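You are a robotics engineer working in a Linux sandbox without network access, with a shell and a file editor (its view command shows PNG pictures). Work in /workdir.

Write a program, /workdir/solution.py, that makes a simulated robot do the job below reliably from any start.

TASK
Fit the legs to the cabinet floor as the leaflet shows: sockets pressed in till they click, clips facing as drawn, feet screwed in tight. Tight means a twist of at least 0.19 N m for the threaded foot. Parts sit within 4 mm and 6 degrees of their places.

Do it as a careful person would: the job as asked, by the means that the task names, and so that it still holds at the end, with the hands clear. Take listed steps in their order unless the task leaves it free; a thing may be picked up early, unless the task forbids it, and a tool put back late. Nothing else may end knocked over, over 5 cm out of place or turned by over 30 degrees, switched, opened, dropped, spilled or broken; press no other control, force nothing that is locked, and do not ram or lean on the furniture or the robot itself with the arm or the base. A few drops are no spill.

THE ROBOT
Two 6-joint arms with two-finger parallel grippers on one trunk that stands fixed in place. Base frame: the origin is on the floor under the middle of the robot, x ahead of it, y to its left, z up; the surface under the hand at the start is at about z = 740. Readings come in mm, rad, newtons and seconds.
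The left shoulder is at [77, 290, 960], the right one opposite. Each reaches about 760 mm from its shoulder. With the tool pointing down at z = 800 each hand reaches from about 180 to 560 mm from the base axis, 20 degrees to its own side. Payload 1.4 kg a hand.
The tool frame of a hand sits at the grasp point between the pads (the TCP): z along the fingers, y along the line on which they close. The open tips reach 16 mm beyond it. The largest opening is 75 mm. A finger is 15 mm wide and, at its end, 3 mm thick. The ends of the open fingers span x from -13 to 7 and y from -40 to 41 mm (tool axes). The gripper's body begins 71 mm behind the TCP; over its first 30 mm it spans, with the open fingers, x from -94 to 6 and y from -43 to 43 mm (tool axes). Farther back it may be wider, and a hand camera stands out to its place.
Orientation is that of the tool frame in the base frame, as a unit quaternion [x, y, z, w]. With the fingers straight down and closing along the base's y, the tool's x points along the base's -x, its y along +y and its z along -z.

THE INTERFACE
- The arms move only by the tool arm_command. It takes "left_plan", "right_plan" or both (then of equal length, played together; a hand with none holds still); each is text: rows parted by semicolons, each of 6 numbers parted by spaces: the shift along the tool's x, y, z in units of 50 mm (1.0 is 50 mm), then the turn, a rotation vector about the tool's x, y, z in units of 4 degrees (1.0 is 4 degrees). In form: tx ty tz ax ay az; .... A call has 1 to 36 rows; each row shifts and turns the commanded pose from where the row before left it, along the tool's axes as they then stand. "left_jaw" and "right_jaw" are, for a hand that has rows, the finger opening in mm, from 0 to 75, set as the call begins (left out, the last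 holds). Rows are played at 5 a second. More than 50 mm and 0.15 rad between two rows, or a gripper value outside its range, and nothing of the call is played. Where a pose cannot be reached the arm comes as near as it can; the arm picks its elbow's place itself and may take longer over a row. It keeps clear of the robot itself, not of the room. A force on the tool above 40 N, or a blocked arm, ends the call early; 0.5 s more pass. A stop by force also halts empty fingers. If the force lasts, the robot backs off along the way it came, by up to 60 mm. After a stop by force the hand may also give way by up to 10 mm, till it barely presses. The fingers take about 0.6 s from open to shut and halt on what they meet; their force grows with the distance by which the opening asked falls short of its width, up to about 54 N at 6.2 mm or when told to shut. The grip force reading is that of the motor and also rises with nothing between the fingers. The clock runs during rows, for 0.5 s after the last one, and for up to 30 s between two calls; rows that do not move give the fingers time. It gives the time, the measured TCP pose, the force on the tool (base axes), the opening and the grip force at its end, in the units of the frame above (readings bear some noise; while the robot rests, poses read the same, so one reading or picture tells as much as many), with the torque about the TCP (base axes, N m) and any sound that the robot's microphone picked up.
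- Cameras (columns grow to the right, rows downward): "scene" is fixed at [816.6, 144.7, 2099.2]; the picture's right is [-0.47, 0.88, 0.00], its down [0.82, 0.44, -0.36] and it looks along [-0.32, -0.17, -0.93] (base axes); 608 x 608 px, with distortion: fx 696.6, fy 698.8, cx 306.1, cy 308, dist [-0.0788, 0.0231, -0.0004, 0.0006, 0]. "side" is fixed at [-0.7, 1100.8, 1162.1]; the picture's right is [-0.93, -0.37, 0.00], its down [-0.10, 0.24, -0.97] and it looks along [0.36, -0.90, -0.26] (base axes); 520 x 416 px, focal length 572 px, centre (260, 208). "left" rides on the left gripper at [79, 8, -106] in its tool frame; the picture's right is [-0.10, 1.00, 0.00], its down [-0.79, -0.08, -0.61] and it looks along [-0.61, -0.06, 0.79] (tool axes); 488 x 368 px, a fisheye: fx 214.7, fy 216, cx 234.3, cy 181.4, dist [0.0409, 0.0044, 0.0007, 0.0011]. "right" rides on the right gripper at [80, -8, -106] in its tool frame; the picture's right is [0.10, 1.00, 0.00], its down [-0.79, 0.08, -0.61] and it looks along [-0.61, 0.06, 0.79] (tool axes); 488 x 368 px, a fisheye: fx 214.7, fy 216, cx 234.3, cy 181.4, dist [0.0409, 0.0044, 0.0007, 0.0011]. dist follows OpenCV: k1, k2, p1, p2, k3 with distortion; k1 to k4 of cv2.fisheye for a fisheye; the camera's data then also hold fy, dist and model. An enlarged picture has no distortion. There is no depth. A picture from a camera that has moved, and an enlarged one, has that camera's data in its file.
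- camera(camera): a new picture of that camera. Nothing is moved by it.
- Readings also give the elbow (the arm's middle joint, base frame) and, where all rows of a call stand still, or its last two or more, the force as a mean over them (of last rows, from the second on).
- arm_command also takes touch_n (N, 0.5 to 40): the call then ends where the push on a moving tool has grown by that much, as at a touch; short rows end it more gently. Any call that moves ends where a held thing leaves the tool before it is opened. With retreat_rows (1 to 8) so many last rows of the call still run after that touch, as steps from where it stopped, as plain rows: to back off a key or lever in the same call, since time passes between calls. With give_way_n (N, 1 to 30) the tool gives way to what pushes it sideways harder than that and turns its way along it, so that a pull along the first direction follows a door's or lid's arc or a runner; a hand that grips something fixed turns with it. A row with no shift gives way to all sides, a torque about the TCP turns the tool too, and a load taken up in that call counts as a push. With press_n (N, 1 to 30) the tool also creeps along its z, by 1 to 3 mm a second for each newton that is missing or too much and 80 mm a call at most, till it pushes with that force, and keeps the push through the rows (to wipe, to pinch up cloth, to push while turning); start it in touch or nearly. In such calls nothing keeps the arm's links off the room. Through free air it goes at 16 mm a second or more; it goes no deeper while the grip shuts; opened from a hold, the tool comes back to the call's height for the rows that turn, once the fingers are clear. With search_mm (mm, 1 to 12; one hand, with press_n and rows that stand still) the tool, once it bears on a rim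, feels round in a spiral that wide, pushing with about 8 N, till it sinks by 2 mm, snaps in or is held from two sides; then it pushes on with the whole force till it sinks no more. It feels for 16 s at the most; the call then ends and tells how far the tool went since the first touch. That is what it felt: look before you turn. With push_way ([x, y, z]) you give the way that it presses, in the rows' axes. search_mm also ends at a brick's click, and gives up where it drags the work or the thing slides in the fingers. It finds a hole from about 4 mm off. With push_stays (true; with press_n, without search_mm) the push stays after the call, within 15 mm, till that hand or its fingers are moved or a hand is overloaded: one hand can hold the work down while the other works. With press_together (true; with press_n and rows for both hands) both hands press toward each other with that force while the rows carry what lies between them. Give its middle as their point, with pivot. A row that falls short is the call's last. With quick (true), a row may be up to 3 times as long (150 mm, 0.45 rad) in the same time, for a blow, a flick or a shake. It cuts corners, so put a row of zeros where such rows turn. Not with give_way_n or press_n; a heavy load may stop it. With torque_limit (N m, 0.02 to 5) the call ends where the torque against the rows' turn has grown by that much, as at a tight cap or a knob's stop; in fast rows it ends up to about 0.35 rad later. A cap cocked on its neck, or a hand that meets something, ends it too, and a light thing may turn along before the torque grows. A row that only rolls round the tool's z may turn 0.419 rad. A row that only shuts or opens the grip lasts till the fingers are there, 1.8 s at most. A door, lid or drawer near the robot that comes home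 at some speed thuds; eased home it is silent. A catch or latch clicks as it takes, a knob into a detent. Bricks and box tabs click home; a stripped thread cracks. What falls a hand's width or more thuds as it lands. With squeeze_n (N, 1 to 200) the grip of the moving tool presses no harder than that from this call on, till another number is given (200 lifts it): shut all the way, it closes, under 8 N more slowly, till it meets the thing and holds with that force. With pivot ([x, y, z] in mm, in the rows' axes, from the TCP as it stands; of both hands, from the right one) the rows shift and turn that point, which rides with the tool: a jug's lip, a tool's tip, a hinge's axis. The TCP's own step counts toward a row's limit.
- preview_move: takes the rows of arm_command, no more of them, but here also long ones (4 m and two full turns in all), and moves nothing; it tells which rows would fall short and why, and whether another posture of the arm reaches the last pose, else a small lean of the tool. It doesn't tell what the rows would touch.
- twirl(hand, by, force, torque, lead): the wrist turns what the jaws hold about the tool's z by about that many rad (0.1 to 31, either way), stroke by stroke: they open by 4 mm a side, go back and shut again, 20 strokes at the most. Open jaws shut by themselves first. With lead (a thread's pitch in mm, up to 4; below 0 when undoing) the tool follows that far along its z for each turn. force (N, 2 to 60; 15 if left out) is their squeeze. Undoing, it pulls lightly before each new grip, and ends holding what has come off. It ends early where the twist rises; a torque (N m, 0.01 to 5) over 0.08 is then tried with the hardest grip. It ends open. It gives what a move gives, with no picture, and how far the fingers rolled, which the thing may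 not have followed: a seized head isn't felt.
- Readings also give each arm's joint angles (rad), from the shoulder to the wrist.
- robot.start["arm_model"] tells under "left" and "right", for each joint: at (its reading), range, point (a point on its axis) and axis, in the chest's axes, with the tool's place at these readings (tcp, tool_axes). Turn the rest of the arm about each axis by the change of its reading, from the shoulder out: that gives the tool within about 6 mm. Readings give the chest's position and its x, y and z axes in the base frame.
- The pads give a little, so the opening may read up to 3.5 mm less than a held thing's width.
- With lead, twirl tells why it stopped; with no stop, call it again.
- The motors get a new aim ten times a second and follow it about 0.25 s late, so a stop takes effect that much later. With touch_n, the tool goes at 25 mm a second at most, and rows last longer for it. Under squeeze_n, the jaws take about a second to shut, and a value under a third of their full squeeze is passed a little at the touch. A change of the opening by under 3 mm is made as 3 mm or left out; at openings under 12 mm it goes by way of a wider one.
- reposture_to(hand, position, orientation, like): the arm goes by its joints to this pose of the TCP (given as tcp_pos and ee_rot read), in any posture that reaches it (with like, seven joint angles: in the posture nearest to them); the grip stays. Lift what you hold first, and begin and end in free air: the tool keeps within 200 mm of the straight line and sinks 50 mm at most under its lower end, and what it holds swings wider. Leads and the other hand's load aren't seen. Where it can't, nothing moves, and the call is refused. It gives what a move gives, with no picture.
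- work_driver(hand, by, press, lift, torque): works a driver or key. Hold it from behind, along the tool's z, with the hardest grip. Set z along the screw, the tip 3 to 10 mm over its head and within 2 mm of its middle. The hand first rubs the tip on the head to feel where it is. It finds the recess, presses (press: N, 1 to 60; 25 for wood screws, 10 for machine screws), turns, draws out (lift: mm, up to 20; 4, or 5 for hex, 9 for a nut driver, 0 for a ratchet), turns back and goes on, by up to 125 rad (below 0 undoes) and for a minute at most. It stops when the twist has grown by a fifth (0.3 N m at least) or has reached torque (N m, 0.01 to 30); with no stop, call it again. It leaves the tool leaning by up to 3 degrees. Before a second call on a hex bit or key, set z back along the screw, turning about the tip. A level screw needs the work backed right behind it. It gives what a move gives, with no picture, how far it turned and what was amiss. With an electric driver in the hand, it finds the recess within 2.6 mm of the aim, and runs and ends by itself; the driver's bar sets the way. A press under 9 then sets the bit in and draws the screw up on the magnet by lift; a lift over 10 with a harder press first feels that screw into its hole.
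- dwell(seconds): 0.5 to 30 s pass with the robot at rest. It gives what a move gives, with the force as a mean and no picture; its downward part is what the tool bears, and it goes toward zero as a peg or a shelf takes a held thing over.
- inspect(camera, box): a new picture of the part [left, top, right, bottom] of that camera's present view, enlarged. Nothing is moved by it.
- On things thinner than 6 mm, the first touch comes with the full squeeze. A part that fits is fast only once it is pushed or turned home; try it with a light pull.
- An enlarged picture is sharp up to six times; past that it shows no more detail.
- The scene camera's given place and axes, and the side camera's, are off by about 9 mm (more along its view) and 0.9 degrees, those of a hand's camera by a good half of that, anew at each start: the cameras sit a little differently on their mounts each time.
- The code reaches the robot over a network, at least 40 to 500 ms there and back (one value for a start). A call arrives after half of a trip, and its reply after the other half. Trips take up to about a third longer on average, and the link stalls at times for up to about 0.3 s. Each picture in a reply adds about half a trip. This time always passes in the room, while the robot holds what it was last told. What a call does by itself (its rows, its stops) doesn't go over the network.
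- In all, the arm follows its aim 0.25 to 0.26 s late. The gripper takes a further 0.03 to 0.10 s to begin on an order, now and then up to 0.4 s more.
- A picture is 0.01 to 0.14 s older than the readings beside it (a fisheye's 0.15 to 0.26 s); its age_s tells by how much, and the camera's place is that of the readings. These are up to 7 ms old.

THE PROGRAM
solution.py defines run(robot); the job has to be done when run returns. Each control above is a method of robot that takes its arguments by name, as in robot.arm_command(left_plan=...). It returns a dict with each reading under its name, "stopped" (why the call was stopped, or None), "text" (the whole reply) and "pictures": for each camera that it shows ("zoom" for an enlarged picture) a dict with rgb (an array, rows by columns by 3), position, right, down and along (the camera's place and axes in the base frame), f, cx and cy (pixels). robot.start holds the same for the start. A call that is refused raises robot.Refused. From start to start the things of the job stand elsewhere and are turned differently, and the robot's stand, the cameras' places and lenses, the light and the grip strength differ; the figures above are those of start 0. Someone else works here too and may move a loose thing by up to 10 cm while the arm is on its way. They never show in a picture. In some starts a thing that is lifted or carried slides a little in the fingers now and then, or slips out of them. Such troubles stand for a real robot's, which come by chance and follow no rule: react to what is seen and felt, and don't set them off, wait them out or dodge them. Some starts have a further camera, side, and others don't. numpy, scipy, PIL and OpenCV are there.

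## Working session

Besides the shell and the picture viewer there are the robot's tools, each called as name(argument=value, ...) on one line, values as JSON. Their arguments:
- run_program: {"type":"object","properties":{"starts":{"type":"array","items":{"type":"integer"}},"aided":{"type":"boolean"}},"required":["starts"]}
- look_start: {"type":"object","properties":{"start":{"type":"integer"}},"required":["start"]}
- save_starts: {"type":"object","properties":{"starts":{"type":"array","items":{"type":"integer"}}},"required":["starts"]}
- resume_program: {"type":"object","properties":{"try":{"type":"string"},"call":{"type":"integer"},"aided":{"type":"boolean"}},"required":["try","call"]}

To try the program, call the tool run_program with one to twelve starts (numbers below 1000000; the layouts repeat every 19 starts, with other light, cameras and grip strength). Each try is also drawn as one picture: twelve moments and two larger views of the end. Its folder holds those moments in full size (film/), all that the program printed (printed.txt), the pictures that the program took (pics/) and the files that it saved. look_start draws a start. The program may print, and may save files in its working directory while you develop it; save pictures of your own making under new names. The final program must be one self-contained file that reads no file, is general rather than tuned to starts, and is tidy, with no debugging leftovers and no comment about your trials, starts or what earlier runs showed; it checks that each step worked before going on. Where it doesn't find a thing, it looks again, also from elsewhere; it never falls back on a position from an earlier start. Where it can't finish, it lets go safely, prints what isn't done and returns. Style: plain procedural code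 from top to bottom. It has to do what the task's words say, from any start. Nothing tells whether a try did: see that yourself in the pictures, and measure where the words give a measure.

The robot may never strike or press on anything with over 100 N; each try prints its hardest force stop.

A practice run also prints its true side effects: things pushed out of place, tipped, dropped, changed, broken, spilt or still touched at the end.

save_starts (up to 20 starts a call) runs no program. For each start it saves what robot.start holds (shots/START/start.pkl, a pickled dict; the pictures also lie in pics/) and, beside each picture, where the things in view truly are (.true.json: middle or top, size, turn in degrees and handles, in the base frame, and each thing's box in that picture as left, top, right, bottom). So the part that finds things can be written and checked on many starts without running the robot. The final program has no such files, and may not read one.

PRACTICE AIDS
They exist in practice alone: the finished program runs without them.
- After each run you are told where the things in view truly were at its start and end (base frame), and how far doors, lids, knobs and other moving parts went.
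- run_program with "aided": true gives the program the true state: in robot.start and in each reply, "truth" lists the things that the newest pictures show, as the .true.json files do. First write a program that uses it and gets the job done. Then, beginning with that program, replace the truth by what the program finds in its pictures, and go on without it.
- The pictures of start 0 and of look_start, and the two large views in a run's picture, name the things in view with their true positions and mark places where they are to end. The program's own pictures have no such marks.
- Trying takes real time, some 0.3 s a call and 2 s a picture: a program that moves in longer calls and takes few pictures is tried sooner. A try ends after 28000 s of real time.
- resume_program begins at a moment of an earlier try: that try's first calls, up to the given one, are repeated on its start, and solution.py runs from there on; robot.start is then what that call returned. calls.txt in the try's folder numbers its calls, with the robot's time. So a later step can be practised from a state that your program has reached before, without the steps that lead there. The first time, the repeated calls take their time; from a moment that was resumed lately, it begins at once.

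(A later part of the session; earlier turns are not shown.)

```bash
cd /workdir; cat src/l_survey.py; cat src/y_run.py
```

```text
# Places of the left hand, with its heading, from which to look over the bench; the right hand takes their mirror images.
LOOKOUTS = [[(-70, 110, 950, -20), (-20, 250, 945, 50), (-70, 340, 960, 0), (-20, 400, 945, -45), (50, 350, 935, 10)],
            [(20, 40, 950, -60), (30, 200, 960, 0), (-120, 280, 950, 70), (-120, 400, 950, -20), (110, 380, 930, 30), (110, 270, 930, -30)]]
ZOOMS = [(-190, 290, 190, 470), (-190, 200, -470, -190), (-190, 170, -230, 230)]

def scene_zoom(arms, region):
    """An enlarged picture of the scene camera that shows this part of the bench, with the robot's pixels hidden."""
    scene = WORLD["scene"]
    uv = np.clip(project(scene, block(*region, TABLE_Z, TABLE_Z + 120)), 0, scene["rgb"].shape[1::-1])
    view = view_of(arms[0]["robot"].inspect(camera="scene", box=[int(v) for v in (*uv.min(0), *uv.max(0))])["pictures"]["zoom"])
    view["T"] = scene["T"] @ np.linalg.inv(scene["given"]) @ view["T"]
    pieces = [moved(arms[0]["stand"], SHELF)]
    for arm in arms:
        joints = moved(arm["stand"], skeleton(arm["chain"], arm["q"])[2])[1:, None] + drum(50, -40, 40, 8)
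        pieces += [np.vstack(ends) for ends in zip(joints, joints[1:])] + [moved(true_pose(arm), V) for V in jaw_pieces(75) + PALM + CAMERA]
    view["hidden"] = paint(view, pieces, grow=8)
    keep(view)  #DEV
    return view

def floor_slide(arms, parts):
    """The pose that the scene camera now sees the floor in."""
    view = scene_zoom(arms, ZOOMS[2])
    view["hidden"] |= paint(view, hulls(parts), grow=3)
    P, way, layer = bench_edges(view["T"][:3, 3], open_holes(parts))
    edges = P[layer == BLUE], way[layer == BLUE], layer[layer == BLUE]
    for anywhere, reaches in ((False, (4, 3, 2, 2)), (False, (20, 12, 7, 4, 2, 2)), (True, (14, 10, 7, 4, 2, 2))):
        rough = find_floor(view) if anywhere else np.eye(4)
        place = lambda x: rough @ frame(turn(x[2] * UP), [x[0], x[1], 0])
        x, matched, seen, H = fit_edges([view], lambda eye: edges, place, [10, 10, 0.04], reaches, None, 0.3)
        log("  floor", show(gap(np.eye(4), place(x))), matched, seen, np.diag(np.linalg.inv(H))[:2] ** 0.5)  #DEV
        if matched > 0.75 * seen and np.diag(np.linalg.inv(H))[:2].max() < 0.15:
            return place(x)
    return np.eye(4)

def place_scene(arms):
    """Finds the floor, and with it where the robot stands and where the scene camera truly is."""
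    scene = view_of(arms[0]["robot"].camera(camera="scene")["pictures"]["scene"])
    stand = np.linalg.inv(find_floor(scene))
    scene.update(given=scene["T"], T=stand @ scene["T"])
    scene["hidden"] = paint(scene, [SHELF], stand, 6)
    matched, seen, _ = locate(scene, HOLES, np.r_[[10] * 3, [0.016] * 3], 0.03)
    log("scene", matched, seen)  #DEV
    check(matched > max(100, 0.4 * seen), "the floor isn't found")
    WORLD["scene"] = scene
    for arm in arms:
        arm["stand"] = stand
    scene["T"] = np.linalg.inv(floor_slide(arms, [])) @ scene["T"]

def follow_floor(arms, parts):
    """If the floor has slid, moves all that isn't fitted to it the other way in its frame."""
    back = np.linalg.inv(floor_slide(arms, parts))
    corners = np.array([(*hole, FLOOR_Z) for hole in HOLES])
    if np.abs(moved(back, corners) - corners).max() > 0.6:
        WORLD["bench"] = back @ WORLD["bench"]
        for thing in [WORLD["scene"]] + [p for p in parts if not p.get("hole")]:
            thing["T"] = back @ thing["T"]
        for arm in arms:
            arm["stand"] = back @ arm["stand"]
            arm["sights"] = [(q, way, back @ T, weight) for q, way, T, weight in arm["sights"]]
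        log("  SLID", show(gap(WORLD["bench"], np.eye(4))))  #DEV

def look_from(arm, parts, x, y, z, heading):
    travel(arm, parts, within_reach(arm, pointing([x, arm["side"] * y, z], arm["side"] * heading)), 2, 75)
    return look(arm, parts)

def get_to_know(arm):
    """Learns how an arm's readings err and where its camera sits, over the bare floor."""
    for x, y, heading in ((-90, 100, -20), (-50, 70, -40), (-20, 100, 0)):
        look_from(arm, [], x + 20, y + 10, 950, heading)
        look_from(arm, [], x, y, 865, heading)
        seated = seat_camera(arm)
        go(arm, [within_reach(arm, raised(true_pose(arm), 80))])
        if seated and len(arm["sights"]) > 1:
            return
    check(False, "the %s hand's camera doesn't find the floor" % arm["hand"])

def survey(arms, parts):
    """Looks over the whole bench for the parts that are not yet fitted, and again from elsewhere if some are missing."""
    park(arms, parts)
    fitted = [p for p in parts if p.get("hole")]
    follow_floor(arms, parts)
    views = [scene_zoom(arms, region) for region in ZOOMS]
    for lookouts in LOOKOUTS:
        for arm in arms:
            if not arm["sights"]:
                get_to_know(arm)
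            views += [look_from(arm, fitted, *place) for place in lookouts]
            park(arms, fitted)
        found = sorted(find_parts(views, fitted), key=lambda p: -p["share"])
        for p in found:  #DEV
            log(" found", p["kind"], p["rest"], middle(p).round(), "%.2f" % p["share"], p["rivals"])  #DEV
            versus(p)  #DEV
        for p in found:
            p["failures"] = sum(old.get("failures", 0) for old in parts if np.linalg.norm(middle(old) - middle(p)) < 10)
        parts[:] = [p for kind in SHAPES for p in [p for p in fitted + found if p["kind"] == kind][:4]]
        if len(parts) == 4 * len(SHAPES):
            break

def check_places(view, parts):
    """Checks that the loose parts which the view shows still lie where they did."""
    for part in parts:
        if not part.get("hole") and not part.get("held") and facing([view], middle(part)):
            tint = colour_at(view, part["kind"], part["T"])
            if len(tint) > 60 and tint.mean() < 0.2: log("   tint", part["kind"], middle(part).round(), len(tint), tint.mean())  #DEV
            check(len(tint) < 60 or tint.mean() > -0.4, "a %s is no longer where it was" % part["kind"])

def but(parts, part):
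    return [p for p in parts if p is not part]

# The leaflet's steps: each part's hole, its underside's height over its kind's seat, and the way that a clip's plate faces.
JOB = ([(kind, hole, 0, 0) for kind in ("socket", "tube") for hole in HOLES]
       + [("clip", HOLES[0], 0, 90), ("clip", HOLES[2], 0, 90), ("clip", HOLES[2], HEIGHT["clip"], 180), ("clip", HOLES[3], 0, 180)]
       + [("foot", hole, 0, 0) for hole in HOLES])

def set_aside(arm, parts):
    """Puts down whatever the hand holds, on a free place of the floor."""
    kind = arm["held"]["kind"]
    pairs = stations(kind, but(parts, arm["held"]), sum(LETTINGS[kind], []))
    check(len(pairs), "there is no room to set a %s down" % kind)
    set_down(arm, parts, min(pairs, key=lambda pair: hand_for(arm, parts, pair[0], 45)[0] + 20 * (pair[0, 2, 2] < 0.99)))

def recover(arms, parts):
    """Frees the hands and looks for the parts anew."""
    for arm in arms:
        if np.abs(arm["q"] - PARKED).max() > 0.2:
            relieve(arm)
            if arm["held"]:
                go(arm, [within_reach(arm, raised(true_pose(arm), 30))], step=12)
                set_aside(arm, parts)
            elif true_pose(arm)[2, 3] < 925:
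                stay(arm, 3, max(arm["jaw"], min(arm["width"] + 11, 75)))
                go(arm, [within_reach(arm, drawn_back(true_pose(arm), 35))], step=12)
    survey(arms, parts)

def do_step(arms, parts, step):
    """Makes the next move toward one step of the job. Gives whether the step is done."""
    kind, hole, height, heading = step
    goal = frame(turn(np.radians(heading) * UP), [*hole, SEAT[kind] + height])
    loose = [p for p in parts if p["kind"] == kind and not p.get("hole")]
    check(loose, "no loose %s is found" % kind)
    move = plan_move(arms, parts, loose, goal, rise_over(kind, goal), [p for p in parts if p.get("hole") == hole])
    check(move, "no hand can get at a %s" % kind)
    arm, part, tool, grip, station = move
    log("MOVE", step, arm["hand"], middle(part).round(), "pitch %.0f" % np.degrees(np.arccos(min(1, -tool[2, 2]))), "w", GRIPS[kind][grip][1], "" if station is None else station[0][:3, 2:].T.round(2).tolist())  #DEV
    park(arms, parts, arm)
    fetch(arm, parts, part, tool, grip)
    if station is not None:
        set_down(arm, parts, station)
    elif put_in(arms, arm, parts, goal, hole):
        part["step"] = step
        part["goal"] = goal
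        look(arm, parts)
        versus(part, "DONE")  #DEV
    else:
        log("FAILED to put in")  #DEV
        set_aside(arm, parts)
    return "step" in part

def open_steps(parts):
    return [step for step in JOB if not any(p.get("step") == step for p in parts)]

def loose_feet(parts):
    return [p for p in parts if p["kind"] == "foot" and p.get("hole") and not p.get("tight")]

def stray_clips(parts):
    return [p for p in parts if p["kind"] == "clip" and p.get("hole") and not p.get("set")]

def work(arms, parts, done=0):
    setbacks, moves, upset = 0, 0, not parts
    while (open_steps(parts) or loose_feet(parts) or stray_clips(parts)) and setbacks < 5 and moves < 9:
        try:
            if upset:
                recover(arms, parts)
                upset = False
            checkpoint(arms, parts, 16 - len(open_steps(parts)) + sum("tight" in p or "set" in p for p in parts))  #DEV
            moves += 1
            follow_floor(arms, parts)
            if open_steps(parts):
                if not do_step(arms, parts, open_steps(parts)[0]):
                    continue
            elif loose_feet(parts):
                screw(arms, parts, loose_feet(parts)[0])
            else:
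                set_clips(arms, parts, stray_clips(parts)[0]["hole"])
            setbacks = moves = 0
        except RuntimeError as trouble:
            print("Setback:", trouble)
            log("SETBACK", trouble)  #DEV
            upset, setbacks = True, setbacks + 1
    park(arms, parts)
    print("Not done: %s" % (open_steps(parts),) if open_steps(parts) or loose_feet(parts) or stray_clips(parts) else "Done.")

def run(robot):
    arms = [make_arm(robot, hand, np.eye(4)) for hand in ("left", "right")]
    for arm in arms:
        play(arm, [PARKED], jaw=75)
    place_scene(arms)
    work(arms, [], 0)
```

```bash
cd /workdir; cat src/a_kin.py src/b_cam.py src/b_dev.py src/c_fit.py src/d_shapes.py
```

```text
import itertools

import cv2
import numpy as np
from scipy.spatial import ConvexHull
from scipy.spatial.transform import Rotation as Rot

UP = np.array([0.0, 0.0, 1.0])

def frame(R=np.eye(3), p=(0, 0, 0)):
    T = np.zeros(np.broadcast_shapes(np.shape(R)[:-2], np.shape(p)[:-1]) + (4, 4))
    T[..., :3, :3] = R
    T[..., :3, 3] = p
    T[..., 3, 3] = 1
    return T

def turn(v):
    v = np.array(v, float)
    return Rot.from_rotvec(v.reshape(-1, 3)).as_matrix().reshape(v.shape + (3,))

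def turn_of(R):
    return Rot.from_matrix(np.reshape(R, (-1, 3, 3))).as_rotvec().reshape(np.shape(R)[:-1])

def unit(v):
    return v / (np.linalg.norm(v, axis=-1, keepdims=True) + 1e-12)

def moved(T, P):
    P = np.asarray(P, float)
    return P @ np.swapaxes(T[..., :3, :3], -1, -2) + (T[..., None, :3, 3] if P.ndim > 1 else T[..., :3, 3])

def nudge(x):
    return frame(turn(x[..., 3:]), x[..., :3])

def gap(A, B):
    """The nudge, in A's axes, that takes frame A to frame B."""
    D = np.linalg.inv(A) @ B
    return np.concatenate([D[..., :3, 3], turn_of(D[..., :3, :3])], -1)

def raised(T, by):
    return frame(p=np.multiply.outer(by, UP)) @ T

def drawn_back(T, by):
    return T @ frame(p=np.multiply.outer(by, -UP))

def read_chain(start, hand):
    model = start["arm_model"][hand]
    used = [i for i, a in enumerate(model["axis"]) if np.linalg.norm(a) > 0.5]
    origin = np.round(np.array(start["chest position"], float))
    axis, point = unit(np.array(model["axis"], float)[used]), np.array(model["point"])[used] + origin
    twist = np.zeros((6, 4, 4))
    twist[:, :3, :3] = np.cross(np.eye(3), axis[:, None])
    twist[:, :3, 3] = np.cross(point, axis)
    axes = Rot.from_matrix(np.array(model["tool_axes"], float).T).as_matrix()
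    chain = {"used": used, "at": np.array(model["at"])[used], "range": np.array(model["range"])[used],
             "point": point, "axis": axis, "twist": twist, "tool": frame(axes, np.array(model["tcp"]) + origin)}
    return dict(chain, upright=skeleton(chain, np.zeros(6)))

def skeleton(chain, q):
    """The tool's pose, and the axis of each joint with a point on it."""
    d = (q - chain["at"])[..., None, None]
    links = np.eye(4) + np.sin(d) * chain["twist"] + (1 - np.cos(d)) * (chain["twist"] @ chain["twist"])
    for i in range(1, 6):
        links[..., i, :, :] = links[..., i - 1, :, :] @ links[..., i, :, :]
    axes = (links[..., :3, :3] @ chain["axis"][..., None])[..., 0]
    points = (links[..., :3, :3] @ chain["point"][..., None])[..., 0] + links[..., :3, 3]
    return links[..., 5, :, :] @ chain["tool"], axes, points

def forward(chain, q):
    """The tool's pose and its Jacobian in the base's axes."""
    T, axes, points = skeleton(chain, q)
    return T, np.swapaxes(np.concatenate([np.cross(axes, T[..., None, :3, 3] - points), axes], -1), -1, -2)

def solve_joints(chain, goal):
    """Closed-form joint angles of an arm with a turning base, three parallel hinges and two wrist joints."""
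    T, axes, points = chain["upright"]
    base, shoulder, elbow, hinge = points[:4]
    wrist = np.array([points[5, 0], base[1], points[5, 2]])
    x, y, z = np.moveaxis(moved(goal @ np.linalg.inv(T), wrist) - base, -1, 0)
    heading = np.arctan2(y, x)
    M = turn(np.multiply.outer(-heading, UP)) @ goal[..., :3, :3] @ T[:3, :3].T
    s = np.sign(axes[4, 0])
    slant = np.arctan2(s * M[..., 0, 1], s * M[..., 2, 1]) % (2 * np.pi)
    last, fore, upper = wrist[2] - hinge[2], (hinge - elbow)[[0, 2]], elbow[2] - shoulder[2]
    out = np.hypot(x, y) + base[0] - shoulder[0] - last * np.sin(slant)
    up = z + base[2] - shoulder[2] - last * np.cos(slant)
    length = np.hypot(*fore)
    bend = np.arccos(np.clip((out ** 2 + up ** 2 - upper ** 2 - length ** 2) / (2 * upper * length), -1, 1))
    q2 = np.arctan2(out, up) - np.arctan2(length * np.sin(bend), upper + length * np.cos(bend))
    q3 = bend - np.arctan2(*fore)
    return np.stack([heading * np.sign(axes[0, 2]), q2, q3, slant - q2 - q3, np.arccos(np.clip(M[..., 1, 1], -1, 1)),
                     np.arctan2(s * M[..., 1, 0], -s * M[..., 1, 2])], -1)

def inverse(chain, goal):
    """Joint angles for one pose or many, with the small skews of the true axes worked in."""
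    q = solve_joints(chain, goal)
    better = solve_joints(chain, goal @ np.linalg.inv(skeleton(chain, q)[0]) @ goal)
    return np.where(np.abs(better - q).max(-1, keepdims=True) < 0.05, better, q)

def leeway(chain, q):
    """How far the tightest joint is from its stop, or the arm from full stretch or fold; below 0 is out of reach."""
    stops = np.minimum(q - chain["range"][:, 0], chain["range"][:, 1] - q).min(-1)
    return np.minimum.reduce([stops, (q[..., 2] - 0.45) / 2, 3.3 + q[..., 1] - q[..., 2]])

def view_of(picture):
    R = np.array([picture["right"], picture["down"], picture["along"]], float).T
    f = float(picture["f"])
    return {"rgb": np.asarray(picture["rgb"]), "T": frame(Rot.from_matrix(R).as_matrix(), picture["position"]),
            "f": np.array([f, picture.get("fy") or f], float), "c": np.array([picture["cx"], picture["cy"]], float) - 0.5,
            "model": picture.get("model"), "dist": picture.get("dist")}

def to_pixels(view, P):
    """Points in the camera's own axes -> pixels."""
    x, y, z = P[..., 0], P[..., 1], P[..., 2]
    if view["model"] == "fisheye":
        k = view["dist"]
        r = np.hypot(x, y) + 1e-9
        t = np.arctan2(r, z)
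        t2 = t * t
        s = t * (1 + t2 * (k[0] + t2 * (k[1] + t2 * (k[2] + t2 * k[3])))) / r
        x, y = x * s, y * s
    else:
        z = np.maximum(z, 1.0)
        x, y = x / z, y / z
        if view["dist"] is not None:
            k1, k2, p1, p2, k3 = view["dist"]
            r2 = np.minimum(x * x + y * y, 2.0)
            s = 1 + r2 * (k1 + r2 * (k2 + r2 * k3))
            x, y = x * s + 2 * p1 * x * y + p2 * (r2 + 2 * x * x), y * s + p1 * (r2 + 2 * y * y) + 2 * p2 * x * y
    return np.stack([x, y], -1) * view["f"] + view["c"]

def project(view, P):
    return to_pixels(view, (np.asarray(P, float) - view["T"][:3, 3]) @ view["T"][:3, :3])

def rays(view, uv):
    """Pixels -> unit directions in the base frame."""
    xy = (np.asarray(uv, float) - view["c"]) / view["f"]
    if view["model"] == "fisheye":
        k = view["dist"]
        r = np.linalg.norm(xy, axis=-1, keepdims=True) + 1e-9
        t = r.copy()
        for _ in range(12):
            t2 = t * t
            t = r / (1 + t2 * (k[0] + t2 * (k[1] + t2 * (k[2] + t2 * k[3]))))
        d = np.concatenate([xy / r * np.sin(t), np.cos(t)], -1)
    else:
        d = np.concatenate([xy, np.ones_like(xy[..., :1])], -1)
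        for _ in range(8 if view["dist"] is not None else 0):
            d[..., :2] += (uv - to_pixels(view, d)) / view["f"]
        d /= np.linalg.norm(d, axis=-1, keepdims=True)
    return d @ view["T"][:3, :3].T

def on_level(view, uv, z):
    d, o = rays(view, uv), view["T"][:3, 3]
    return o + d * ((z - o[2]) / np.minimum(d[..., 2:], -1e-3))

def sample(image, uv):
    uv = np.asarray(uv, np.float32)
    return cv2.remap(image, uv[..., 0], uv[..., 1], cv2.INTER_LINEAR, borderMode=cv2.BORDER_REPLICATE)
import pickle, time, os  #DEV
np.set_printoptions(suppress=True, precision=2, linewidth=200)  #DEV
KEPT, DEV = [], {"robot": None, "log": None, "centre": None}  #DEV
def keep(view):  #DEV
    view["n"] = getattr(DEV["robot"], "n", 0)  #DEV
    KEPT.append(view)  #DEV
def log(*a):  #DEV
    r = DEV["robot"]  #DEV
    print(*(["#%d t%.0f c%.0f" % (r.n, r.clock, time.process_time())] if r else []), *a, file=DEV["log"], flush=True)  #DEV
def show(x): return "(%.1f %.1f %.1f | %.1f %.1f %.1f)" % (*x[:3], *np.degrees(x[3:]))  #DEV
def notes(r): return [l for l in r["text"].split("\n") if not l.startswith(("left_", "right_", "clock", "chest")) and "joints allow" not in l and not l.startswith(("stops so", "stopped in"))]  #DEV
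def rep(arm, tag=""):  #DEV
    r, h = arm["reply"], arm["hand"]  #DEV
    log(tag, h[0], true_pose(arm)[:3, 3].round(1), "F", r.get(h + "_mean force", r[h + "_wrist_force"]), "Q", r[h + "_torque"], "w", r[h + "_gripper_width"], (r["stopped"] or "")[28:110], notes(r) or "")  #DEV
def versus(part, tag="", fresh=False):  #DEV
    r = DEV["robot"]  #DEV
    if not r or not r.truth: return  #DEV
    if fresh: r.camera(camera="scene")  #DEV
    kind, T = part["kind"], part["T"]  #DEV
    mid = moved(T, [13 * (kind == "clip"), 0, HEIGHT[kind] / 2])  #DEV
    ts = [t for t in r.truth if kind in t["name"]]  #DEV
    if not ts: return log("   truth", tag, kind, "not seen")  #DEV
    t = min(ts, key=lambda t: np.linalg.norm(np.array(t["centre"]) - DEV["centre"] - mid))  #DEV
    yaw = np.degrees(np.arctan2(T[1, 0], T[0, 0])) + 90  #DEV
    log("   truth", tag, kind, np.array(t["centre"]) - DEV["centre"], "est-truth", (mid - t["centre"] + DEV["centre"]).round(1), "tilt %s/%.1f" % (t["tilt"], np.degrees(np.arccos(min(1, T[2, 2])))), "yaw %s" % t["yaw"] + ("/%.1f" % ((yaw + 180) % 360 - 180) if kind == "clip" else ""), t["foot_top_z"])  #DEV
def leg_state(hole, tag=""):  #DEV
    r = DEV["robot"]  #DEV
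    if not r or not r.truth: return  #DEV
    r.camera(camera="scene")  #DEV
    near = [t for t in r.truth if np.hypot(*(np.array(t["centre"]) - DEV["centre"])[:2] - hole) < 30]  #DEV
    axis = next((np.array(t["centre"][:2]) for t in near if "socket" in t["name"]), DEV["centre"][:2] + hole)  #DEV
    log("   LEG", tag, " ".join("%s(%d %d z%d t%d y%d)" % (t["name"].split()[-1][0], *(t["centre"][:2] - axis), t["foot_top_z"][0], t["tilt"], t["yaw"]) for t in sorted(near, key=lambda t: t["centre"][2]) if "socket" not in t["name"]))  #DEV

BLUE, GREY, ORANGE, DARK = range(4)

def layers(view):
    """Images in which the floor, the board, a clip and a black part stand above what lies round them."""
    if "layers" not in view:
        v = np.log(cv2.GaussianBlur(view["rgb"].astype(np.float32), (0, 0), 0.6) + 60)
        view["layers"] = np.dstack([v[..., 2], v[..., 1], v[..., 0] - 0.7 * v[..., 1] - 0.3 * v[..., 2], 1.2 * v[..., 2] - 2.2 * v[..., 0]])
    return view["layers"]

def in_sight(view, uv, margin=3):
    h, w = view["rgb"].shape[:2]
    ok = (uv[..., 0] > margin) & (uv[..., 0] < w - 1 - margin) & (uv[..., 1] > margin) & (uv[..., 1] < h - 1 - margin)
    if view["model"] == "fisheye":
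        ok &= np.linalg.norm((uv - view["c"]) / view["f"], axis=-1) < 1.13
    if "hidden" in view:
        ij = np.clip(np.round(uv), 0, [w - 1, h - 1]).astype(int)
        ok &= view["hidden"][ij[..., 1], ij[..., 0]] == 0
    return ok

def hull_order(V, eye):
    """Indices of a convex piece's corners that form its outline as seen from eye."""
    d = V - eye
    z = unit(unit(d).mean(0))
    x = unit(np.cross(z, np.eye(3)[np.abs(z).argmin()]))
    flat = np.stack([d @ x, d @ np.cross(z, x)], 1) / np.maximum(d @ z, 1e-3)[:, None]
    return cv2.convexHull((1000 * flat).astype(np.float32), returnPoints=False)[:, 0]

def sight_planes(V, eye):
    """Outline corners of a convex piece, and the outward normals of the planes from eye through its outline."""
    ring = V[hull_order(V, eye)]
    n = unit(np.cross(ring - eye, np.roll(ring, -1, 0) - eye))
    return ring, n * -np.sign(n @ (V.mean(0) - eye))[:, None]

def outline(pieces, eye, layer, step=1.5):
    """Edge points of the silhouette of several convex pieces: places, outward ways, layers."""
    cones = [sight_planes(V, eye) for V in pieces]
    points, ways = [], []
    for i, (ring, n) in enumerate(cones):
        side = np.roll(ring, -1, 0) - ring
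        seen = np.linalg.norm(np.cross(side, unit(ring - eye)), axis=1) + 1e-9
        ends = np.cumsum(seen)
        at = np.arange(step / 2, ends[-1], step)
        k = np.searchsorted(ends, at)
        P = ring[k] + side[k] * (1 - (ends[k] - at) / seen[k])[:, None]
        free = np.ones(len(P), bool)
        for j, (_, m) in enumerate(cones):
            if j != i:
                free &= ((P + 0.6 * n[k] - eye) @ m.T).max(1) > 0
        points.append(P[free])
        ways.append(n[k][free])
    P = np.vstack(points)
    return P, np.vstack(ways), np.full(len(P), layer)

def paint(view, pieces, T=np.eye(4), grow=0):
    """Mask of the pixels that convex pieces cover."""
    mask = np.zeros(view["rgb"].shape[:2], np.uint8)
    for V in pieces:
        V = moved(T, V)
        if view["model"] != "fisheye" and ((V - view["T"][:3, 3]) @ view["T"][:3, 2]).max() < 5:
            continue
        ring = V[hull_order(V, view["T"][:3, 3])]
        t = np.arange(12 if len(ring) < 12 else 3)[None, :, None] / (12 if len(ring) < 12 else 3)
        P = ring[:, None] + t * (np.roll(ring, -1, 0) - ring)[:, None]
        uv = np.clip(project(view, P.reshape(-1, 3)), -8000, 8000)
        cv2.fillPoly(mask, [np.round(8 * uv).astype(np.int32)], 1, shift=3)
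    return cv2.dilate(mask, cv2.getStructuringElement(cv2.MORPH_ELLIPSE, (2 * grow + 1,) * 2)) if grow else mask

def edge_pixels(view, P, way):
    """Pixels of edge points, the edges' normals in the picture, and pixels along these per mm of the points."""
    uv = project(view, P)
    G = np.stack([project(view, P + e) - uv for e in 0.01 * np.eye(3)], 2) / 0.01
    t = np.einsum("nij,nj->ni", G, np.cross(way, P - view["T"][:3, 3]))
    n = unit(np.stack([t[:, 1], -t[:, 0]], 1))
    n *= np.sign(np.einsum("ni,nij,nj->n", n, G, way))[:, None]
    return uv, n, np.einsum("ni,nij->nj", n, G)

def find_drops(image, layer, uv, n, reach, least):
    """Along each normal, the offset and height of the best step down within reach."""
    steps = np.arange(-reach - 1.5, reach + 1.51, 0.5)
    t = np.stack([n[:, 1], -n[:, 0]], 1)
    at = uv[:, None] + steps[None, :, None] * n[:, None]
    rows = np.arange(len(uv))
    line = sum(sample(image, at + k * t[:, None])[rows, :, layer] for k in (-1, 0, 1)) / 3
    drop = line[:, :-4] - line[:, 4:]
    a, b, c = drop[:, :-2], drop[:, 1:-1], drop[:, 2:]
    merit = np.where((b >= a) & (b > c) & (b > least), np.abs(b) ** 0.7, 0) / (1 + (steps[3:-3] / reach) ** 2)
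    i = merit.argmax(1)
    sign = np.where(layer == DARK, -1, 1)[:, None]
    near = sign * np.exp(2 * sign * line[rows[:, None], i[:, None] + np.arange(7)])
    slope = np.maximum(near[:, :-1] - near[:, 1:], 0) ** 2 + 1e-12
    offset = steps[i + 3] + slope @ np.linspace(-1.25, 1.25, 6) / slope.sum(1)
    return offset, np.where(merit[rows, i] > 0, b[rows, i], 0)

def fit_edges(views, edges_of, place, doubt, reaches, x=None, blur=0.0):
    """Fits the pose place(x) of a shape to the pictures, with x drawn toward 0 by its doubt.

    edges_of(eye) gives the shape's edges in its own frame; reaches are the search widths in pixels of each round;
    blur is how many pixels the whole outline may seem swollen or shrunk.
    Gives x, the number of edge points matched, the number in sight, and the information matrix of x.
    """
    doubt = np.asarray(doubt, float)
    x = np.append(np.zeros(len(doubt)) if x is None else x, 0.0)
    prior = np.diag(np.append(1 / doubt ** 2, 1))
    for reach in reaches:
        T = place(x[:-1])
        slopes = [(place(x[:-1] + e) - T) / e.sum() for e in np.diag(1e-3 * doubt)]
        found = []
        for view in views:
            P, way, layer = edges_of(moved(np.linalg.inv(T), view["T"][:3, 3]))
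            uv, n, G = edge_pixels(view, moved(T, P), way @ T[:3, :3].T)
            ok = in_sight(view, uv)
            if ok.any():
                uv = uv + blur * x[-1] * n
                offset, height = find_drops(layers(view), layer[ok], uv[ok], n[ok], reach, 0.06)
                J = np.stack([np.sum(G[ok] * moved(S, P[ok]), 1) for S in slopes], 1)
                found.append(np.column_stack([offset, height, J, np.full(len(J), blur)]))
                view["fit"] = (uv[ok], n[ok], offset, height)  #DEV
        if not found:
            return x[:-1], 0, 0, prior[:-1, :-1]
        found = np.vstack(found)
        offset, height, J = found[:, 0], found[:, 1], found[:, 2:]
        scale = max(0.45 * reach, 0.9)
        d = np.zeros(len(x))
        for s in (2 * scale, 1.4 * scale, scale, scale):
            w = np.minimum(height / 0.2, 1) * np.maximum(0, 1 - ((offset - J @ d) / s) ** 2) ** 2 / scale ** 2
            H = J.T @ (J * w[:, None]) + prior
            d = np.linalg.solve(H, J.T @ (w * offset) - prior @ x)
        x = x + d
    DEV["swell"] = blur * x[-1]  #DEV
    return x[:-1], int(np.sum((height > 0) & (np.abs(offset - J @ d) < scale))), len(offset), H[:-1, :-1]

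TABLE_Z, BOARD_Z, FLOOR_Z = 740.0, 752.0, 770.0
FLOOR_X, FLOOR_Y, GREEN = 132.0, 210.0, 18.0
BOARD = (-175.0, 144.5, -440.0, 440.0)
HOLE_X, HOLE_Y, HOLE_R = 85.0, 160.0, 17.5
HOLES = [(HOLE_X, HOLE_Y), (HOLE_X, -HOLE_Y), (-HOLE_X, HOLE_Y), (-HOLE_X, -HOLE_Y)]

def drum(r, z0, z1, n=32, top=None):
    t = np.arange(n) * 2 * np.pi / n
    return np.array([(s * np.cos(a), s * np.sin(a), z) for z, s in ((z0, r), (z1, top or r)) for a in t])

def block(x0, x1, y0, y1, z0, z1):
    return np.array([(x, y, z) for x in (x0, x1) for y in (y0, y1) for z in (z0, z1)], float)

def bevelled(x0, x1, y0, y1, z0, z1):
    return np.vstack([block(x0 + a, x1 - a, y0 + b, y1 - b, z0 + c, z1 - c) for a, b, c in 0.8 - 0.8 * np.eye(3)])

def ring_piece(a0, a1):
    return np.array([(r * np.cos(a), r * np.sin(a), z) for a in np.radians([a0, a1]) for r in (16.7, 20.9) for z in (0.1, 13.9)])

# A part's frame lies at the middle of its underside, with z along its axis; a clip's plate faces its x.
SHAPES = {"socket": [drum(17, 0, 11), drum(28, 11, 14.5), drum(21.2, 14.5, 41, top=20.3)],
          "tube": [drum(16, 0, 105)],
          "foot": [np.vstack([drum(9, 0, 0)[:32], drum(11, 2, 33)]), drum(27.7, 33, 44)],
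          "clip": [ring_piece(a, a + 17.5) for a in np.arange(14) * 17.5 - 122.5]
                  + [bevelled(17.5, 33.5, -6.9, 6.9, 0, 14), bevelled(31.4, 36, -21.7, 21.7, 0, 14)]}
BAND_Z, BORE_R = 92.0, 12.1
HEIGHT = {kind: max(V[:, 2].max() for V in pieces) for kind, pieces in SHAPES.items()}
MIDDLE = {kind: np.array([8.0 * (kind == "clip"), 0, HEIGHT[kind] / 2]) for kind in SHAPES}
# The turns in degrees, about the part's x or y, in which it can rest on a level top.
RESTS = {"socket": [(0, 0), (0, 45), (0, 106), (0, 180)], "tube": [(0, 0), (0, 90)], "foot": [(0, 0), (0, 62), (0, 180)],
         "clip": [(0, 0), (0, 90), (90, 0), (0, -90)]}
FINGER = [(14, -5.7, 6.5, 2.4), (-16, -29, 10, 5.5), (-54, -50, 12, 25)]
SHELF = block(-80, 160, -430, 430, 750, 850)
# What stands round the floor: the leaflet, the rag, the cloth, the back wall and the board's holders.
FIXTURES = ([np.array([(x, y, z) for y in (-135, 305) for x, z in ((168, 740), (375, 1005), (440, 740))], float),
             block(165, 350, -430, -165, 740, 805), block(-200, 200, -760, -465, 740, 760), block(470, 500, -900, 460, 740, 1150)]
            + [drum(r, BOARD_Z, BOARD_Z + h, 12) + [x, side * y, 0] for side in (-1, 1)
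               for x, y, r, h in ((43, 262, 22, 10), (109, 262, 22, 10), (37, 345, 18, 22), (120, 345, 18, 22))])

# All places are kept in the floor's frame. The floor lies loose, so the bench and the scene camera have poses in it.
WORLD = {"bench": np.eye(4), "scene": None}

def ground(x, y):
    """The height of the top that lies at x, y."""
    u, v = (a * x + b * y + c for a, b, _, c in np.linalg.inv(WORLD["bench"])[:2])
    on_board = (u > BOARD[0]) & (u < BOARD[1]) & (v > BOARD[2]) & (v < BOARD[3])
    return np.where((np.abs(x) < FLOOR_X) & (np.abs(y) < FLOOR_Y), FLOOR_Z, np.where(on_board, BOARD_Z, TABLE_Z))

def resting(kind, rest, heading=0.0, x=0.0, y=0.0, z=None):
    """The pose of a part that rests in this way with its middle over x, y."""
    R = turn(heading * UP) @ turn(np.radians([*rest, 0]))
    low = (np.vstack(SHAPES[kind]) @ R[2]).min()
    return frame(R, np.r_[[x, y] - R[:2] @ MIDDLE[kind], (ground(x, y) if z is None else z) - low])

def middle(part):
    return moved(part["T"], MIDDLE[part["kind"]])

def open_holes(parts):
    return [hole for hole in HOLES if not any(p.get("hole") == hole for p in parts)]

def hulls(parts):
    return [moved(p["T"], np.vstack(SHAPES[p["kind"]])) for p in parts]

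def faces(V):
    """The planes that bound a convex piece, as rows of an outward normal and an offset."""
    return np.unique(np.round(ConvexHull(V).equations, 5), axis=0)

FACES = {kind: [faces(V) for V in pieces] for kind, pieces in SHAPES.items()}

def outside_by(kind, P):
    """About how far points in a part's frame lie outside it; below 0 is inside."""
    return np.min([(P @ F[:, :3].T + F[:, 3]).max(-1) for F in FACES[kind]], 0)

def finger_pieces(opening):
    """Both fingers in the tool frame, from sections of (z, back x, front x, thickness)."""
    rings = [[(x, opening / 2 + y, z) for x in (back, front) for y in (0, thick)] for z, back, front, thick in FINGER]
    return [np.array(a + b) * [1, side, 1] for side in (-1, 1) for a, b in zip(rings, rings[1:])]

def jaw_pieces(opening):
    return finger_pieces(opening) + [block(-70, 12, side * opening / 2, side * (opening / 2 + 26), -68, -54) for side in (-1, 1)]

PALM = [block(-70, 11, -43, 43, -68, -58), block(-94, 6, -43, 43, -101, -68), drum(32, -200, -90, 12) - [44, 0, 0]]
CAMERA = [block(74, 100, -22, 22, -130, -102), block(0, 85, -12, 12, -122, -110)]

def bench_edges(eye, holes):
    """Edges of the floor and its board that eye can see, in the floor's frame: places, outward ways, layers."""
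    parts = []
    def line(a, b, z, way, layer, step, T=np.eye(4)):
        n = int(np.hypot(b[0] - a[0], b[1] - a[1]) / step)
        P = np.linspace([*a, z], [*b, z], n + 2)[1:-1]
        parts.append(np.column_stack([moved(T, P), np.tile([*T[:3, :2] @ way, layer], (n, 1))]))
    white = FLOOR_Y - GREEN
    for s in (-1, 1):
        line((s * FLOOR_X, -FLOOR_Y), (s * FLOOR_X, white), FLOOR_Z, (s, 0), BLUE, 5)
    line((-FLOOR_X, -FLOOR_Y), (FLOOR_X, -FLOOR_Y), FLOOR_Z, (0, -1), BLUE, 4)
    line((-FLOOR_X, white), (FLOOR_X, white), FLOOR_Z, (0, 1), BLUE, 4)
    x0, x1, y0, y1 = BOARD
    for a, b, way in (((x0, y0), (x0, y1), (-1, 0)), ((x1, y0), (x1, y1), (1, 0)),
                      ((x0, y0), (x1, y0), (0, -1)), ((x0, y1), (x1, y1), (0, 1))):
        line(a, b, BOARD_Z, way, GREY, 6, WORLD["bench"])
    for x, y in holes:
        way = drum(1, 0, 0, 24)[:24]
        parts.append(np.column_stack([HOLE_R * way + [x, y, FLOOR_Z], -way, np.full(24, BLUE)]))
    E = np.vstack(parts)
    through = E[:, :2] + (eye[:2] - E[:, :2]) * (FLOOR_Z + 2 - BOARD_Z) / (eye[2] - BOARD_Z)
    E = E[(E[:, 2] > BOARD_Z) | np.any(np.abs(through) > [FLOOR_X + 2, FLOOR_Y + 2], 1)]
    return E[:, :3], E[:, 3:6], E[:, 6].astype(int)
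```

```bash
cd /workdir; cat src/e_locate.py src/f_arm.py src/g_move.py src/h_look.py
```

```text
def find_floor(view):
    """The floor's rough pose in the frame in which the view is placed, from the white panel and its green edge."""
    step = 4.0
    x, y = np.meshgrid(np.arange(-300, 900, step), np.arange(-650, 650, step), indexing="ij")
    rgb = np.log(sample(view["rgb"], project(view, np.dstack([x, y, np.full(x.shape, FLOOR_Z)]))).astype(np.float32) + 40)
    white, green = rgb[..., 2], np.clip(rgb[..., 1] - rgb[..., 0], -0.1, 0.3)
    u, v = np.meshgrid(*[step * np.arange(-70, 71)] * 2, indexing="ij")
    best = (-np.inf,)
    for yaw in np.radians(np.arange(-30, 31, 1.5)):
        a, b = np.abs(u * np.cos(yaw) + v * np.sin(yaw)), v * np.cos(yaw) - u * np.sin(yaw)
        out = np.maximum(a - FLOOR_X, np.maximum(b - FLOOR_Y + GREEN, -b - FLOOR_Y))
        inside, outside = (out < 0) & (out > -16), (out > 0) & (out < 16)
        stripe = (a < FLOOR_X) & (b > FLOOR_Y - GREEN) & (b < FLOOR_Y)
        merit = (cv2.filter2D(white, -1, inside / inside.sum() - outside / outside.sum())
                 + cv2.filter2D(green, -1, stripe / stripe.sum() - inside / inside.sum()))
        i = merit.argmax()
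        best = max(best, (merit.flat[i], yaw, x.flat[i], y.flat[i]))
    return frame(turn(best[1] * UP), [best[2], best[3], 0])

def locate(view, holes, doubt, sweep=0.0, about=np.eye(4)):
    """Corrects a camera's pose by the floor's and the board's edges in its picture.

    The doubt is that of a nudge of the frame `about` that rides with the camera; sweep is a turn to search over.
    Gives the edge points matched, those in sight and the nudge's information matrix.
    """
    pivot = view["T"] @ about
    edges = bench_edges(view["T"][:3, 3], holes)
    place = lambda x: pivot @ np.linalg.inv(pivot @ nudge(x))
    starts = [np.zeros(6)]
    if sweep:
        P, way, layer = (e[::2] for e in edges)
        uv, n, _ = edge_pixels(view, P, way)
        step = 4 / view["f"][0]
        across = np.arange(-sweep, sweep + 1e-6, step)
        turns = np.array([(a, b, c) for a in across for b in across for c in np.linspace(-0.6, 0.6, 5) * sweep])
        uv = to_pixels(view, moved(np.linalg.inv(view["T"]), P) @ turn(turns))
        drop = (sample(layers(view), uv - 4 * n) - sample(layers(view), uv + 4 * n))[:, np.arange(len(P)), layer]
        merit = np.sum(np.clip(drop, -0.3, 0.3) * in_sight(view, uv), 1)
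        for _ in range(5):
            best = turns[merit.argmax()]
            starts.append(gap(pivot, view["T"] @ frame(turn(best)) @ about))
            merit[np.linalg.norm(turns - best, axis=1) < 2.5 * step] = -1e9
    ways = [(14, 10, 8, 6, 4, 3, 2, 2)] if sweep else [(9, 6, 4, 3, 2, 2), (4, 3, 2, 2)]
    x, matched, seen, H = max((fit_edges([view], lambda eye: edges, place, doubt, reaches, x) for x in starts for reaches in ways),
                              key=lambda fit: fit[1])
    fit_edges([view], lambda eye: edges, place, doubt, (2,), x)  #DEV
    view["T"] = pivot @ nudge(x) @ np.linalg.inv(about)
    return matched, seen, H - np.diag(1 / np.asarray(doubt) ** 2)

ROW = np.r_[[50.0] * 3, [np.radians(4)] * 3]
STIFFNESS = np.array([80.0, 80.0, 80.0, 10.0, 10.0, 10.0])
# How far friction keeps each joint behind its aim, going up and going down, and how much more for each N m that it bears.
LAG = np.array([[7.5, 6.5, 14, 10, 10, 10], [5.5, 6.5, 17, 16, 10, 9]]) / 1000
LOADED_LAG = np.array([0, 0.0018, 0, 0, 0, 0])
# What may part the true hand from its readings: the stand's place, each joint's zero, sag and play, the camera's seat.
DOUBTS = np.r_[25, 25, 4, 0.002, 0.002, 0.015, [0.04] * 6, 0, 0.002, 0.002, 0.006, 0.006, 0, [0.003] * 6, 1, 1, 1.5, [0.007] * 3]

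def make_arm(robot, hand, stand):
    chain = read_chain(robot.start, hand)
    mount = np.linalg.inv(chain["tool"]) @ view_of(robot.start["pictures"][hand])["T"]
    return {"robot": robot, "hand": hand, "side": 1 if hand == "left" else -1, "chain": chain, "stand": stand,
            "given mount": mount, "mount": mount, "errors": np.zeros(len(DOUBTS)), "sights": [], "rest": np.eye(4),
            "q": chain["at"].copy(), "goal": None, "aim": None, "way": np.zeros(6), "lag": LAG.copy(),
            "jaw": 75.0, "width": 75.0, "held": None, "grip": np.eye(4), "clicked": False}

def order(arm, control, **settings):
    """Calls one of the robot's controls and keeps this arm's readings."""
    reply = getattr(arm["robot"], control)(**settings)
    hand, chain = arm["hand"], arm["chain"]
    q = np.array(reply[hand + "_joint angles"])[chain["used"]]
    T, J = forward(chain, q)
    miss = np.r_[reply[hand + "_tcp_pos"] - T[:3, 3], turn_of(Rot.from_quat(reply[hand + "_ee_rot"]).as_matrix() @ T[:3, :3].T)]
    weight = np.r_[[20.0] * 3, [1500.0] * 3]
    arm["q"] = q + np.linalg.lstsq(np.vstack([J * weight[:, None], 2000 * np.eye(6)]), np.r_[miss * weight, np.zeros(6)], rcond=None)[0]
    arm["width"] = reply[hand + "_gripper_width"]
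    arm["clicked"] |= "snap" in reply["text"]
    arm["reply"] = reply  #DEV
    return reply

def weight_torques(chain, q):
    """About each joint, the torque of the arm's own weight, roughly, in N m."""
    T, axes, points = skeleton(chain, q)
    lumps = np.concatenate([points[..., 2:, :], moved(T, [[-35, 0, -90]])], -2)
    borne = np.array([1.2, 0.7, 0.3, 0.3, 0.7]) * (np.arange(2, 7) > np.arange(6)[:, None])
    lever = borne @ lumps - borne.sum(1)[:, None] * points
    return 9.8e-3 * np.sum(np.cross(UP, lever) * axes, -1)

def bend(arm, q, way):
    e = arm["errors"]
    return e[6:12] + e[12:18] * weight_torques(arm["chain"], q) + e[18:24] * way

def true_pose(arm, q=None, way=None):
    """Where the tool truly is in the floor's frame, by default at the last readings."""
    q, way = (arm["q"], arm["way"]) if q is None else (q, 0 if way is None else way)
    e = arm["errors"]
    T = skeleton(arm["chain"], q + bend(arm, q, way))[0]
    return arm["stand"] @ nudge(e[:6]) @ T @ nudge(e[24:]) @ arm["rest"]

def joints_for(arm, T, way=0):
    """The joint readings at which the tool truly has the pose T."""
    e = arm["errors"]
    bent = inverse(arm["chain"], np.linalg.inv(arm["stand"] @ nudge(e[:6])) @ T @ np.linalg.inv(nudge(e[24:]) @ arm["rest"]))
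    return bent - bend(arm, bent - e[6:12], way)

def learn_errors(arm):
    """Fits the arm's errors to all the poses that its camera has given."""
    q, way, seen, weight = (np.array(v) for v in zip(*arm["sights"]))
    torques = weight_torques(arm["chain"], q)
    arm["rest"] = np.eye(4)
    for _ in range(3):
        e = arm["errors"]
        T, J = forward(arm["chain"], q + bend(arm, q, way))
        shifts = np.broadcast_to(np.eye(3), (len(q), 3, 3))
        stand = np.block([[shifts, np.cross(T[:, None, :3, 3], shifts)], [0 * shifts, shifts]])
        stand[:, :3, 3:] = np.swapaxes(np.cross(shifts, T[:, None, :3, 3]), 1, 2)
        A = np.concatenate([stand, J, J * torques[:, None], J * way[:, None]], 2)
        back = np.swapaxes(T[:, :3, :3], 1, 2)
        A = np.concatenate([np.concatenate([back @ A[:, :3], back @ A[:, 3:]], 1), np.broadcast_to(np.eye(6), J.shape)], 2)
        A = weight @ A * DOUBTS
        miss = (weight @ gap(true_pose(arm, q, way), seen)[..., None])[..., 0]
        z = e / np.maximum(DOUBTS, 1e-9)
        d = np.zeros(len(z))
        trust = np.ones(len(q))
        for _ in range(3):
            W = A * trust[:, None, None]
            d = np.linalg.solve(np.einsum("nij,nik->jk", W, A) + np.eye(len(z)), np.einsum("nij,ni->j", W, miss) - z)
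            trust = 1 / (1 + np.sum((miss - A @ d) ** 2, 1) / 12)
        arm["errors"] = e + d * DOUBTS
    miss = gap(true_pose(arm, q[-1], way[-1]), seen[-1])
    W = weight[-1].T @ weight[-1] * trust[-1] ** 0.5
    arm["rest"] = nudge(np.linalg.solve(W + np.diag(1 / np.r_[[0.9] * 3, [0.003] * 3] ** 2), W @ miss))

def as_plan(rows):
    return "; ".join(" ".join("%.6f" % v for v in row / ROW) for row in rows)

def anchor(arm):
    """Makes the commanded pose known again, where the arm stands, after a call that has left it somewhere else."""
    if arm["aim"] is None:
        chain = arm["chain"]
        q = np.clip(arm["q"], chain["range"][:, 0] + 0.01, chain["range"][:, 1] - 0.01)
        T = skeleton(chain, q)[0]
        like = np.zeros(7)
        like[chain["used"]] = q
        order(arm, "reposture_to", hand=arm["hand"], position=T[:3, 3].tolist(),
              orientation=Rot.from_matrix(T[:3, :3]).as_quat().tolist(), like=like.tolist())
        arm["aim"] = arm["goal"] = q

def spaced(arm, Q, step):
    """Joint angles on straight ways through Q, with the tool going about `step` mm at most between two."""
    out = []
    for a, b in zip(Q, Q[1:]):
        T = skeleton(arm["chain"], np.linspace(a, b, 9))[0]
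        d = gap(T[:-1], T[1:])
        length = 8 * max(np.linalg.norm(d[:, :3], axis=1).max(), 310 * np.linalg.norm(d[:, 3:], axis=1).max())
        out.extend(np.linspace(a, b, int(length / step) + 2)[1:])
    return np.array(out)

def play(arm, Q, step=36, wait=0, jaw=None, push=(0, 0, 0), twist=(0, 0, 0), **settings):
    """Moves through the joint angles Q, leading each joint by its friction and by its share of a push and a twist."""
    anchor(arm)
    chain, hand = arm["chain"], arm["hand"]
    path = spaced(arm, [arm["goal"], *Q], step)
    aims, way = [], arm["way"]
    for a, b, torques in zip([arm["goal"], *path], path, weight_torques(chain, path)):
        way = np.where(np.abs(b - a) > 0.0008, np.sign(b - a), way)
        aims.append(b + way * (np.where(way > 0, *arm["lag"]) + LOADED_LAG * np.abs(torques)))
    load = np.r_[np.asarray(push) @ arm["stand"][:3, :3] / 1000, np.asarray(twist) @ arm["stand"][:3, :3]]
    aims = np.array(aims) + load @ forward(chain, path)[1] / STIFFNESS
    aims = np.clip(aims, chain["range"][:, 0] + 0.004, chain["range"][:, 1] - 0.004)
    aims = np.vstack([arm["aim"], spaced(arm, [arm["aim"], *aims], 44), np.repeat(aims[-1:], wait, 0)])
    poses = skeleton(chain, aims)[0]
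    rows = gap(poses[:-1], poses[1:])
    if jaw is not None:
        arm["jaw"] = settings[hand + "_jaw"] = float(jaw)
    for first in range(0, len(rows), 36):
        reply = order(arm, "arm_command", **{hand + "_plan": as_plan(rows[first:first + 36])}, **settings)
        if reply["stopped"] or "out of reach" in reply["text"]:
            arm["aim"] = None
            log("STOP", reply["stopped"], notes(reply))  #DEV
            return reply
    arm["goal"], arm["aim"], arm["way"] = path[-1], aims[-1], way
    return reply

def stay(arm, rows=1, jaw=None, **settings):
    """Holds the commanded pose, while the fingers or a push do their work."""
    if jaw is not None:
        arm["jaw"] = settings[arm["hand"] + "_jaw"] = float(jaw)
    return order(arm, "arm_command", **{arm["hand"] + "_plan": as_plan(np.zeros((rows, 6)))}, **settings)

def line(arm, B):
    """Joint angles that take the tool straight to the pose B from where it is meant to be."""
    anchor(arm)
    A = true_pose(arm, arm["goal"], arm["way"])
    onward = joints_for(arm, B, arm["way"]) - arm["goal"]
    d = gap(A, B)
    t = np.linspace(0, 1, int(max(np.linalg.norm(d[:3]) / 15, np.linalg.norm(d[3:]) / 0.08)) + 2)[1:, None]
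    return joints_for(arm, A @ nudge(t * d), np.where(np.abs(onward) > 0.004, np.sign(onward), arm["way"]))

def settle(arm, T, then=-UP, point=(0, 0, 0), within=1.0, tries=4):
    """Brings the tool to T with every joint coming the way that it goes on in; gives how far `point` is off sideways."""
    q = joints_for(arm, T)
    onward = joints_for(arm, frame(p=10 * then) @ T) - q
    way = np.where(np.abs(onward) > 0.001, np.sign(onward), np.where(arm["way"] < 0, -1, 1))
    q = joints_for(arm, T, way)
    back = q - way * np.maximum(np.abs(onward), 0.012)
    for _ in range(tries):
        play(arm, [back, back, *np.linspace(back, q, 4)[1:]], wait=4)
        short = (q - arm["q"]) * way
        if np.abs(short).max() > 0.016:
            arm["aim"] = None
        else:
            arm["lag"][(way < 0).astype(int), np.arange(6)] += 0.5 * np.clip(short, -0.008, 0.008)
            arm["lag"] = np.clip(arm["lag"], LAG - 0.006, LAG + 0.009)
        off = moved(true_pose(arm), point) - moved(T, point)
        off = np.linalg.norm(off - then * (off @ then))
        log("  settle %.1f" % off, (short * 1e3).round())  #DEV
        if off < within:
            break
    return off

def take(arm, box=None):
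    """A picture of the hand's camera, or an enlarged part of it, placed in the floor's frame by the arm's errors."""
    robot, hand = arm["robot"], arm["hand"]
    if box is None:
        view = view_of(robot.camera(camera=hand)["pictures"][hand])
    else:
        view = view_of(robot.inspect(camera=hand, box=[int(v) for v in box])["pictures"]["zoom"])
    arm["q"] = inverse(arm["chain"], view["T"] @ np.linalg.inv(arm["given mount"]))
    view["T"] = true_pose(arm) @ arm["mount"]
    keep(view)  #DEV
    return view

def look(arm, parts):
    """Takes a picture, finds the hand's true pose from it and learns the arm's errors. Gives the picture."""
    view = take(arm)
    first = len(arm["sights"]) < 1
    if arm["held"]:
        arm["held"]["T"] = true_pose(arm) @ arm["grip"]
    hand = paint(view, jaw_pieces(arm["width"]) + PALM, true_pose(arm), 4)
    shelf = lambda grow: paint(view, [SHELF], arm["stand"] @ nudge(arm["errors"][:6]), grow)
    view["hidden"] = hand | shelf(8) | paint(view, hulls(parts), grow=4)
    holes, about = open_holes(parts), np.linalg.inv(arm["mount"])
    if len(arm["sights"]) < 3:
        matched, seen, H = locate(view, holes, np.r_[[25 if first else 10] * 3, [0.07] * 3], 0.2 if first else 0.08, about)
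    else:
        matched, seen, H = locate(view, holes, np.r_[[4] * 3, [0.015] * 3], 0, about)
    before = true_pose(arm)  #DEV
    if matched > max(40, 0.45 * seen):
        spread = np.linalg.inv(H + np.diag(np.r_[[1e-4] * 3, [10] * 3])) + np.diag(np.r_[[0.6] * 3, [0.002] * 3] ** 2)
        arm["sights"].append((arm["q"], arm["way"], view["T"] @ about, np.linalg.cholesky(np.linalg.inv(spread)).T))
        learn_errors(arm)
    log("  look %d/%d" % (matched, seen), show(gap(before, view["T"] @ about)), show(gap(before, true_pose(arm))))  #DEV
    view["T"] = true_pose(arm) @ arm["mount"]
    view["hidden"] = hand | shelf(5)
    if arm["held"]:
        arm["held"]["T"] = true_pose(arm) @ arm["grip"]
    return view

def close_up(arm, view, points):
    """An enlarged picture of the part of a view that shows these points."""
    uv = project(view, points)
    at, half = (uv.min(0) + uv.max(0)) / 2, max(np.ptp(uv, axis=0).max() / 2 + 8, 41)
    size = np.array(view["rgb"].shape[1::-1])
    half = min(half, size.min() / 2 - 1)
    at = np.clip(at, half, size - half)
    zoom = take(arm, [*(at - half), *(at + half)])
    zoom["hidden"] = paint(zoom, jaw_pieces(arm["width"]) + PALM, true_pose(arm), int(zoom["f"][0] / 100))
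    return zoom

def seat_camera(arm):
    """Finds where the camera truly sits on the hand, from the fingertips against the white floor."""
    view = take(arm, (154, 101, 314, 261))
    view["T"] = arm["given mount"]
    def tips(eye):
        P, way, layer = outline(finger_pieces(arm["width"]), eye, DARK, 0.4)
        return P[P[:, 2] > -8], way[P[:, 2] > -8], layer[P[:, 2] > -8]
    fits = [fit_edges([view], tips, nudge, np.r_[5, 5, 5, [0.002] * 3], (25, 16, 10, 6, 3, 2), [x, y, 0, 0, 0, 0])
            for x in (-5, 0, 5) for y in (-5, 0, 5)]
    x, matched, seen, _ = max(fits, key=lambda fit: fit[1])
    log("  seat", show(x), matched, seen)  #DEV
    if matched < 0.6 * seen or not seen:
        return False
    mount = np.linalg.inv(nudge(x)) @ arm["given mount"]
    arm["sights"] = [(q, way, T @ arm["mount"] @ np.linalg.inv(mount), weight) for q, way, T, weight in arm["sights"]]
    arm["mount"] = mount
    if arm["sights"]:
        learn_errors(arm)
    return True
```

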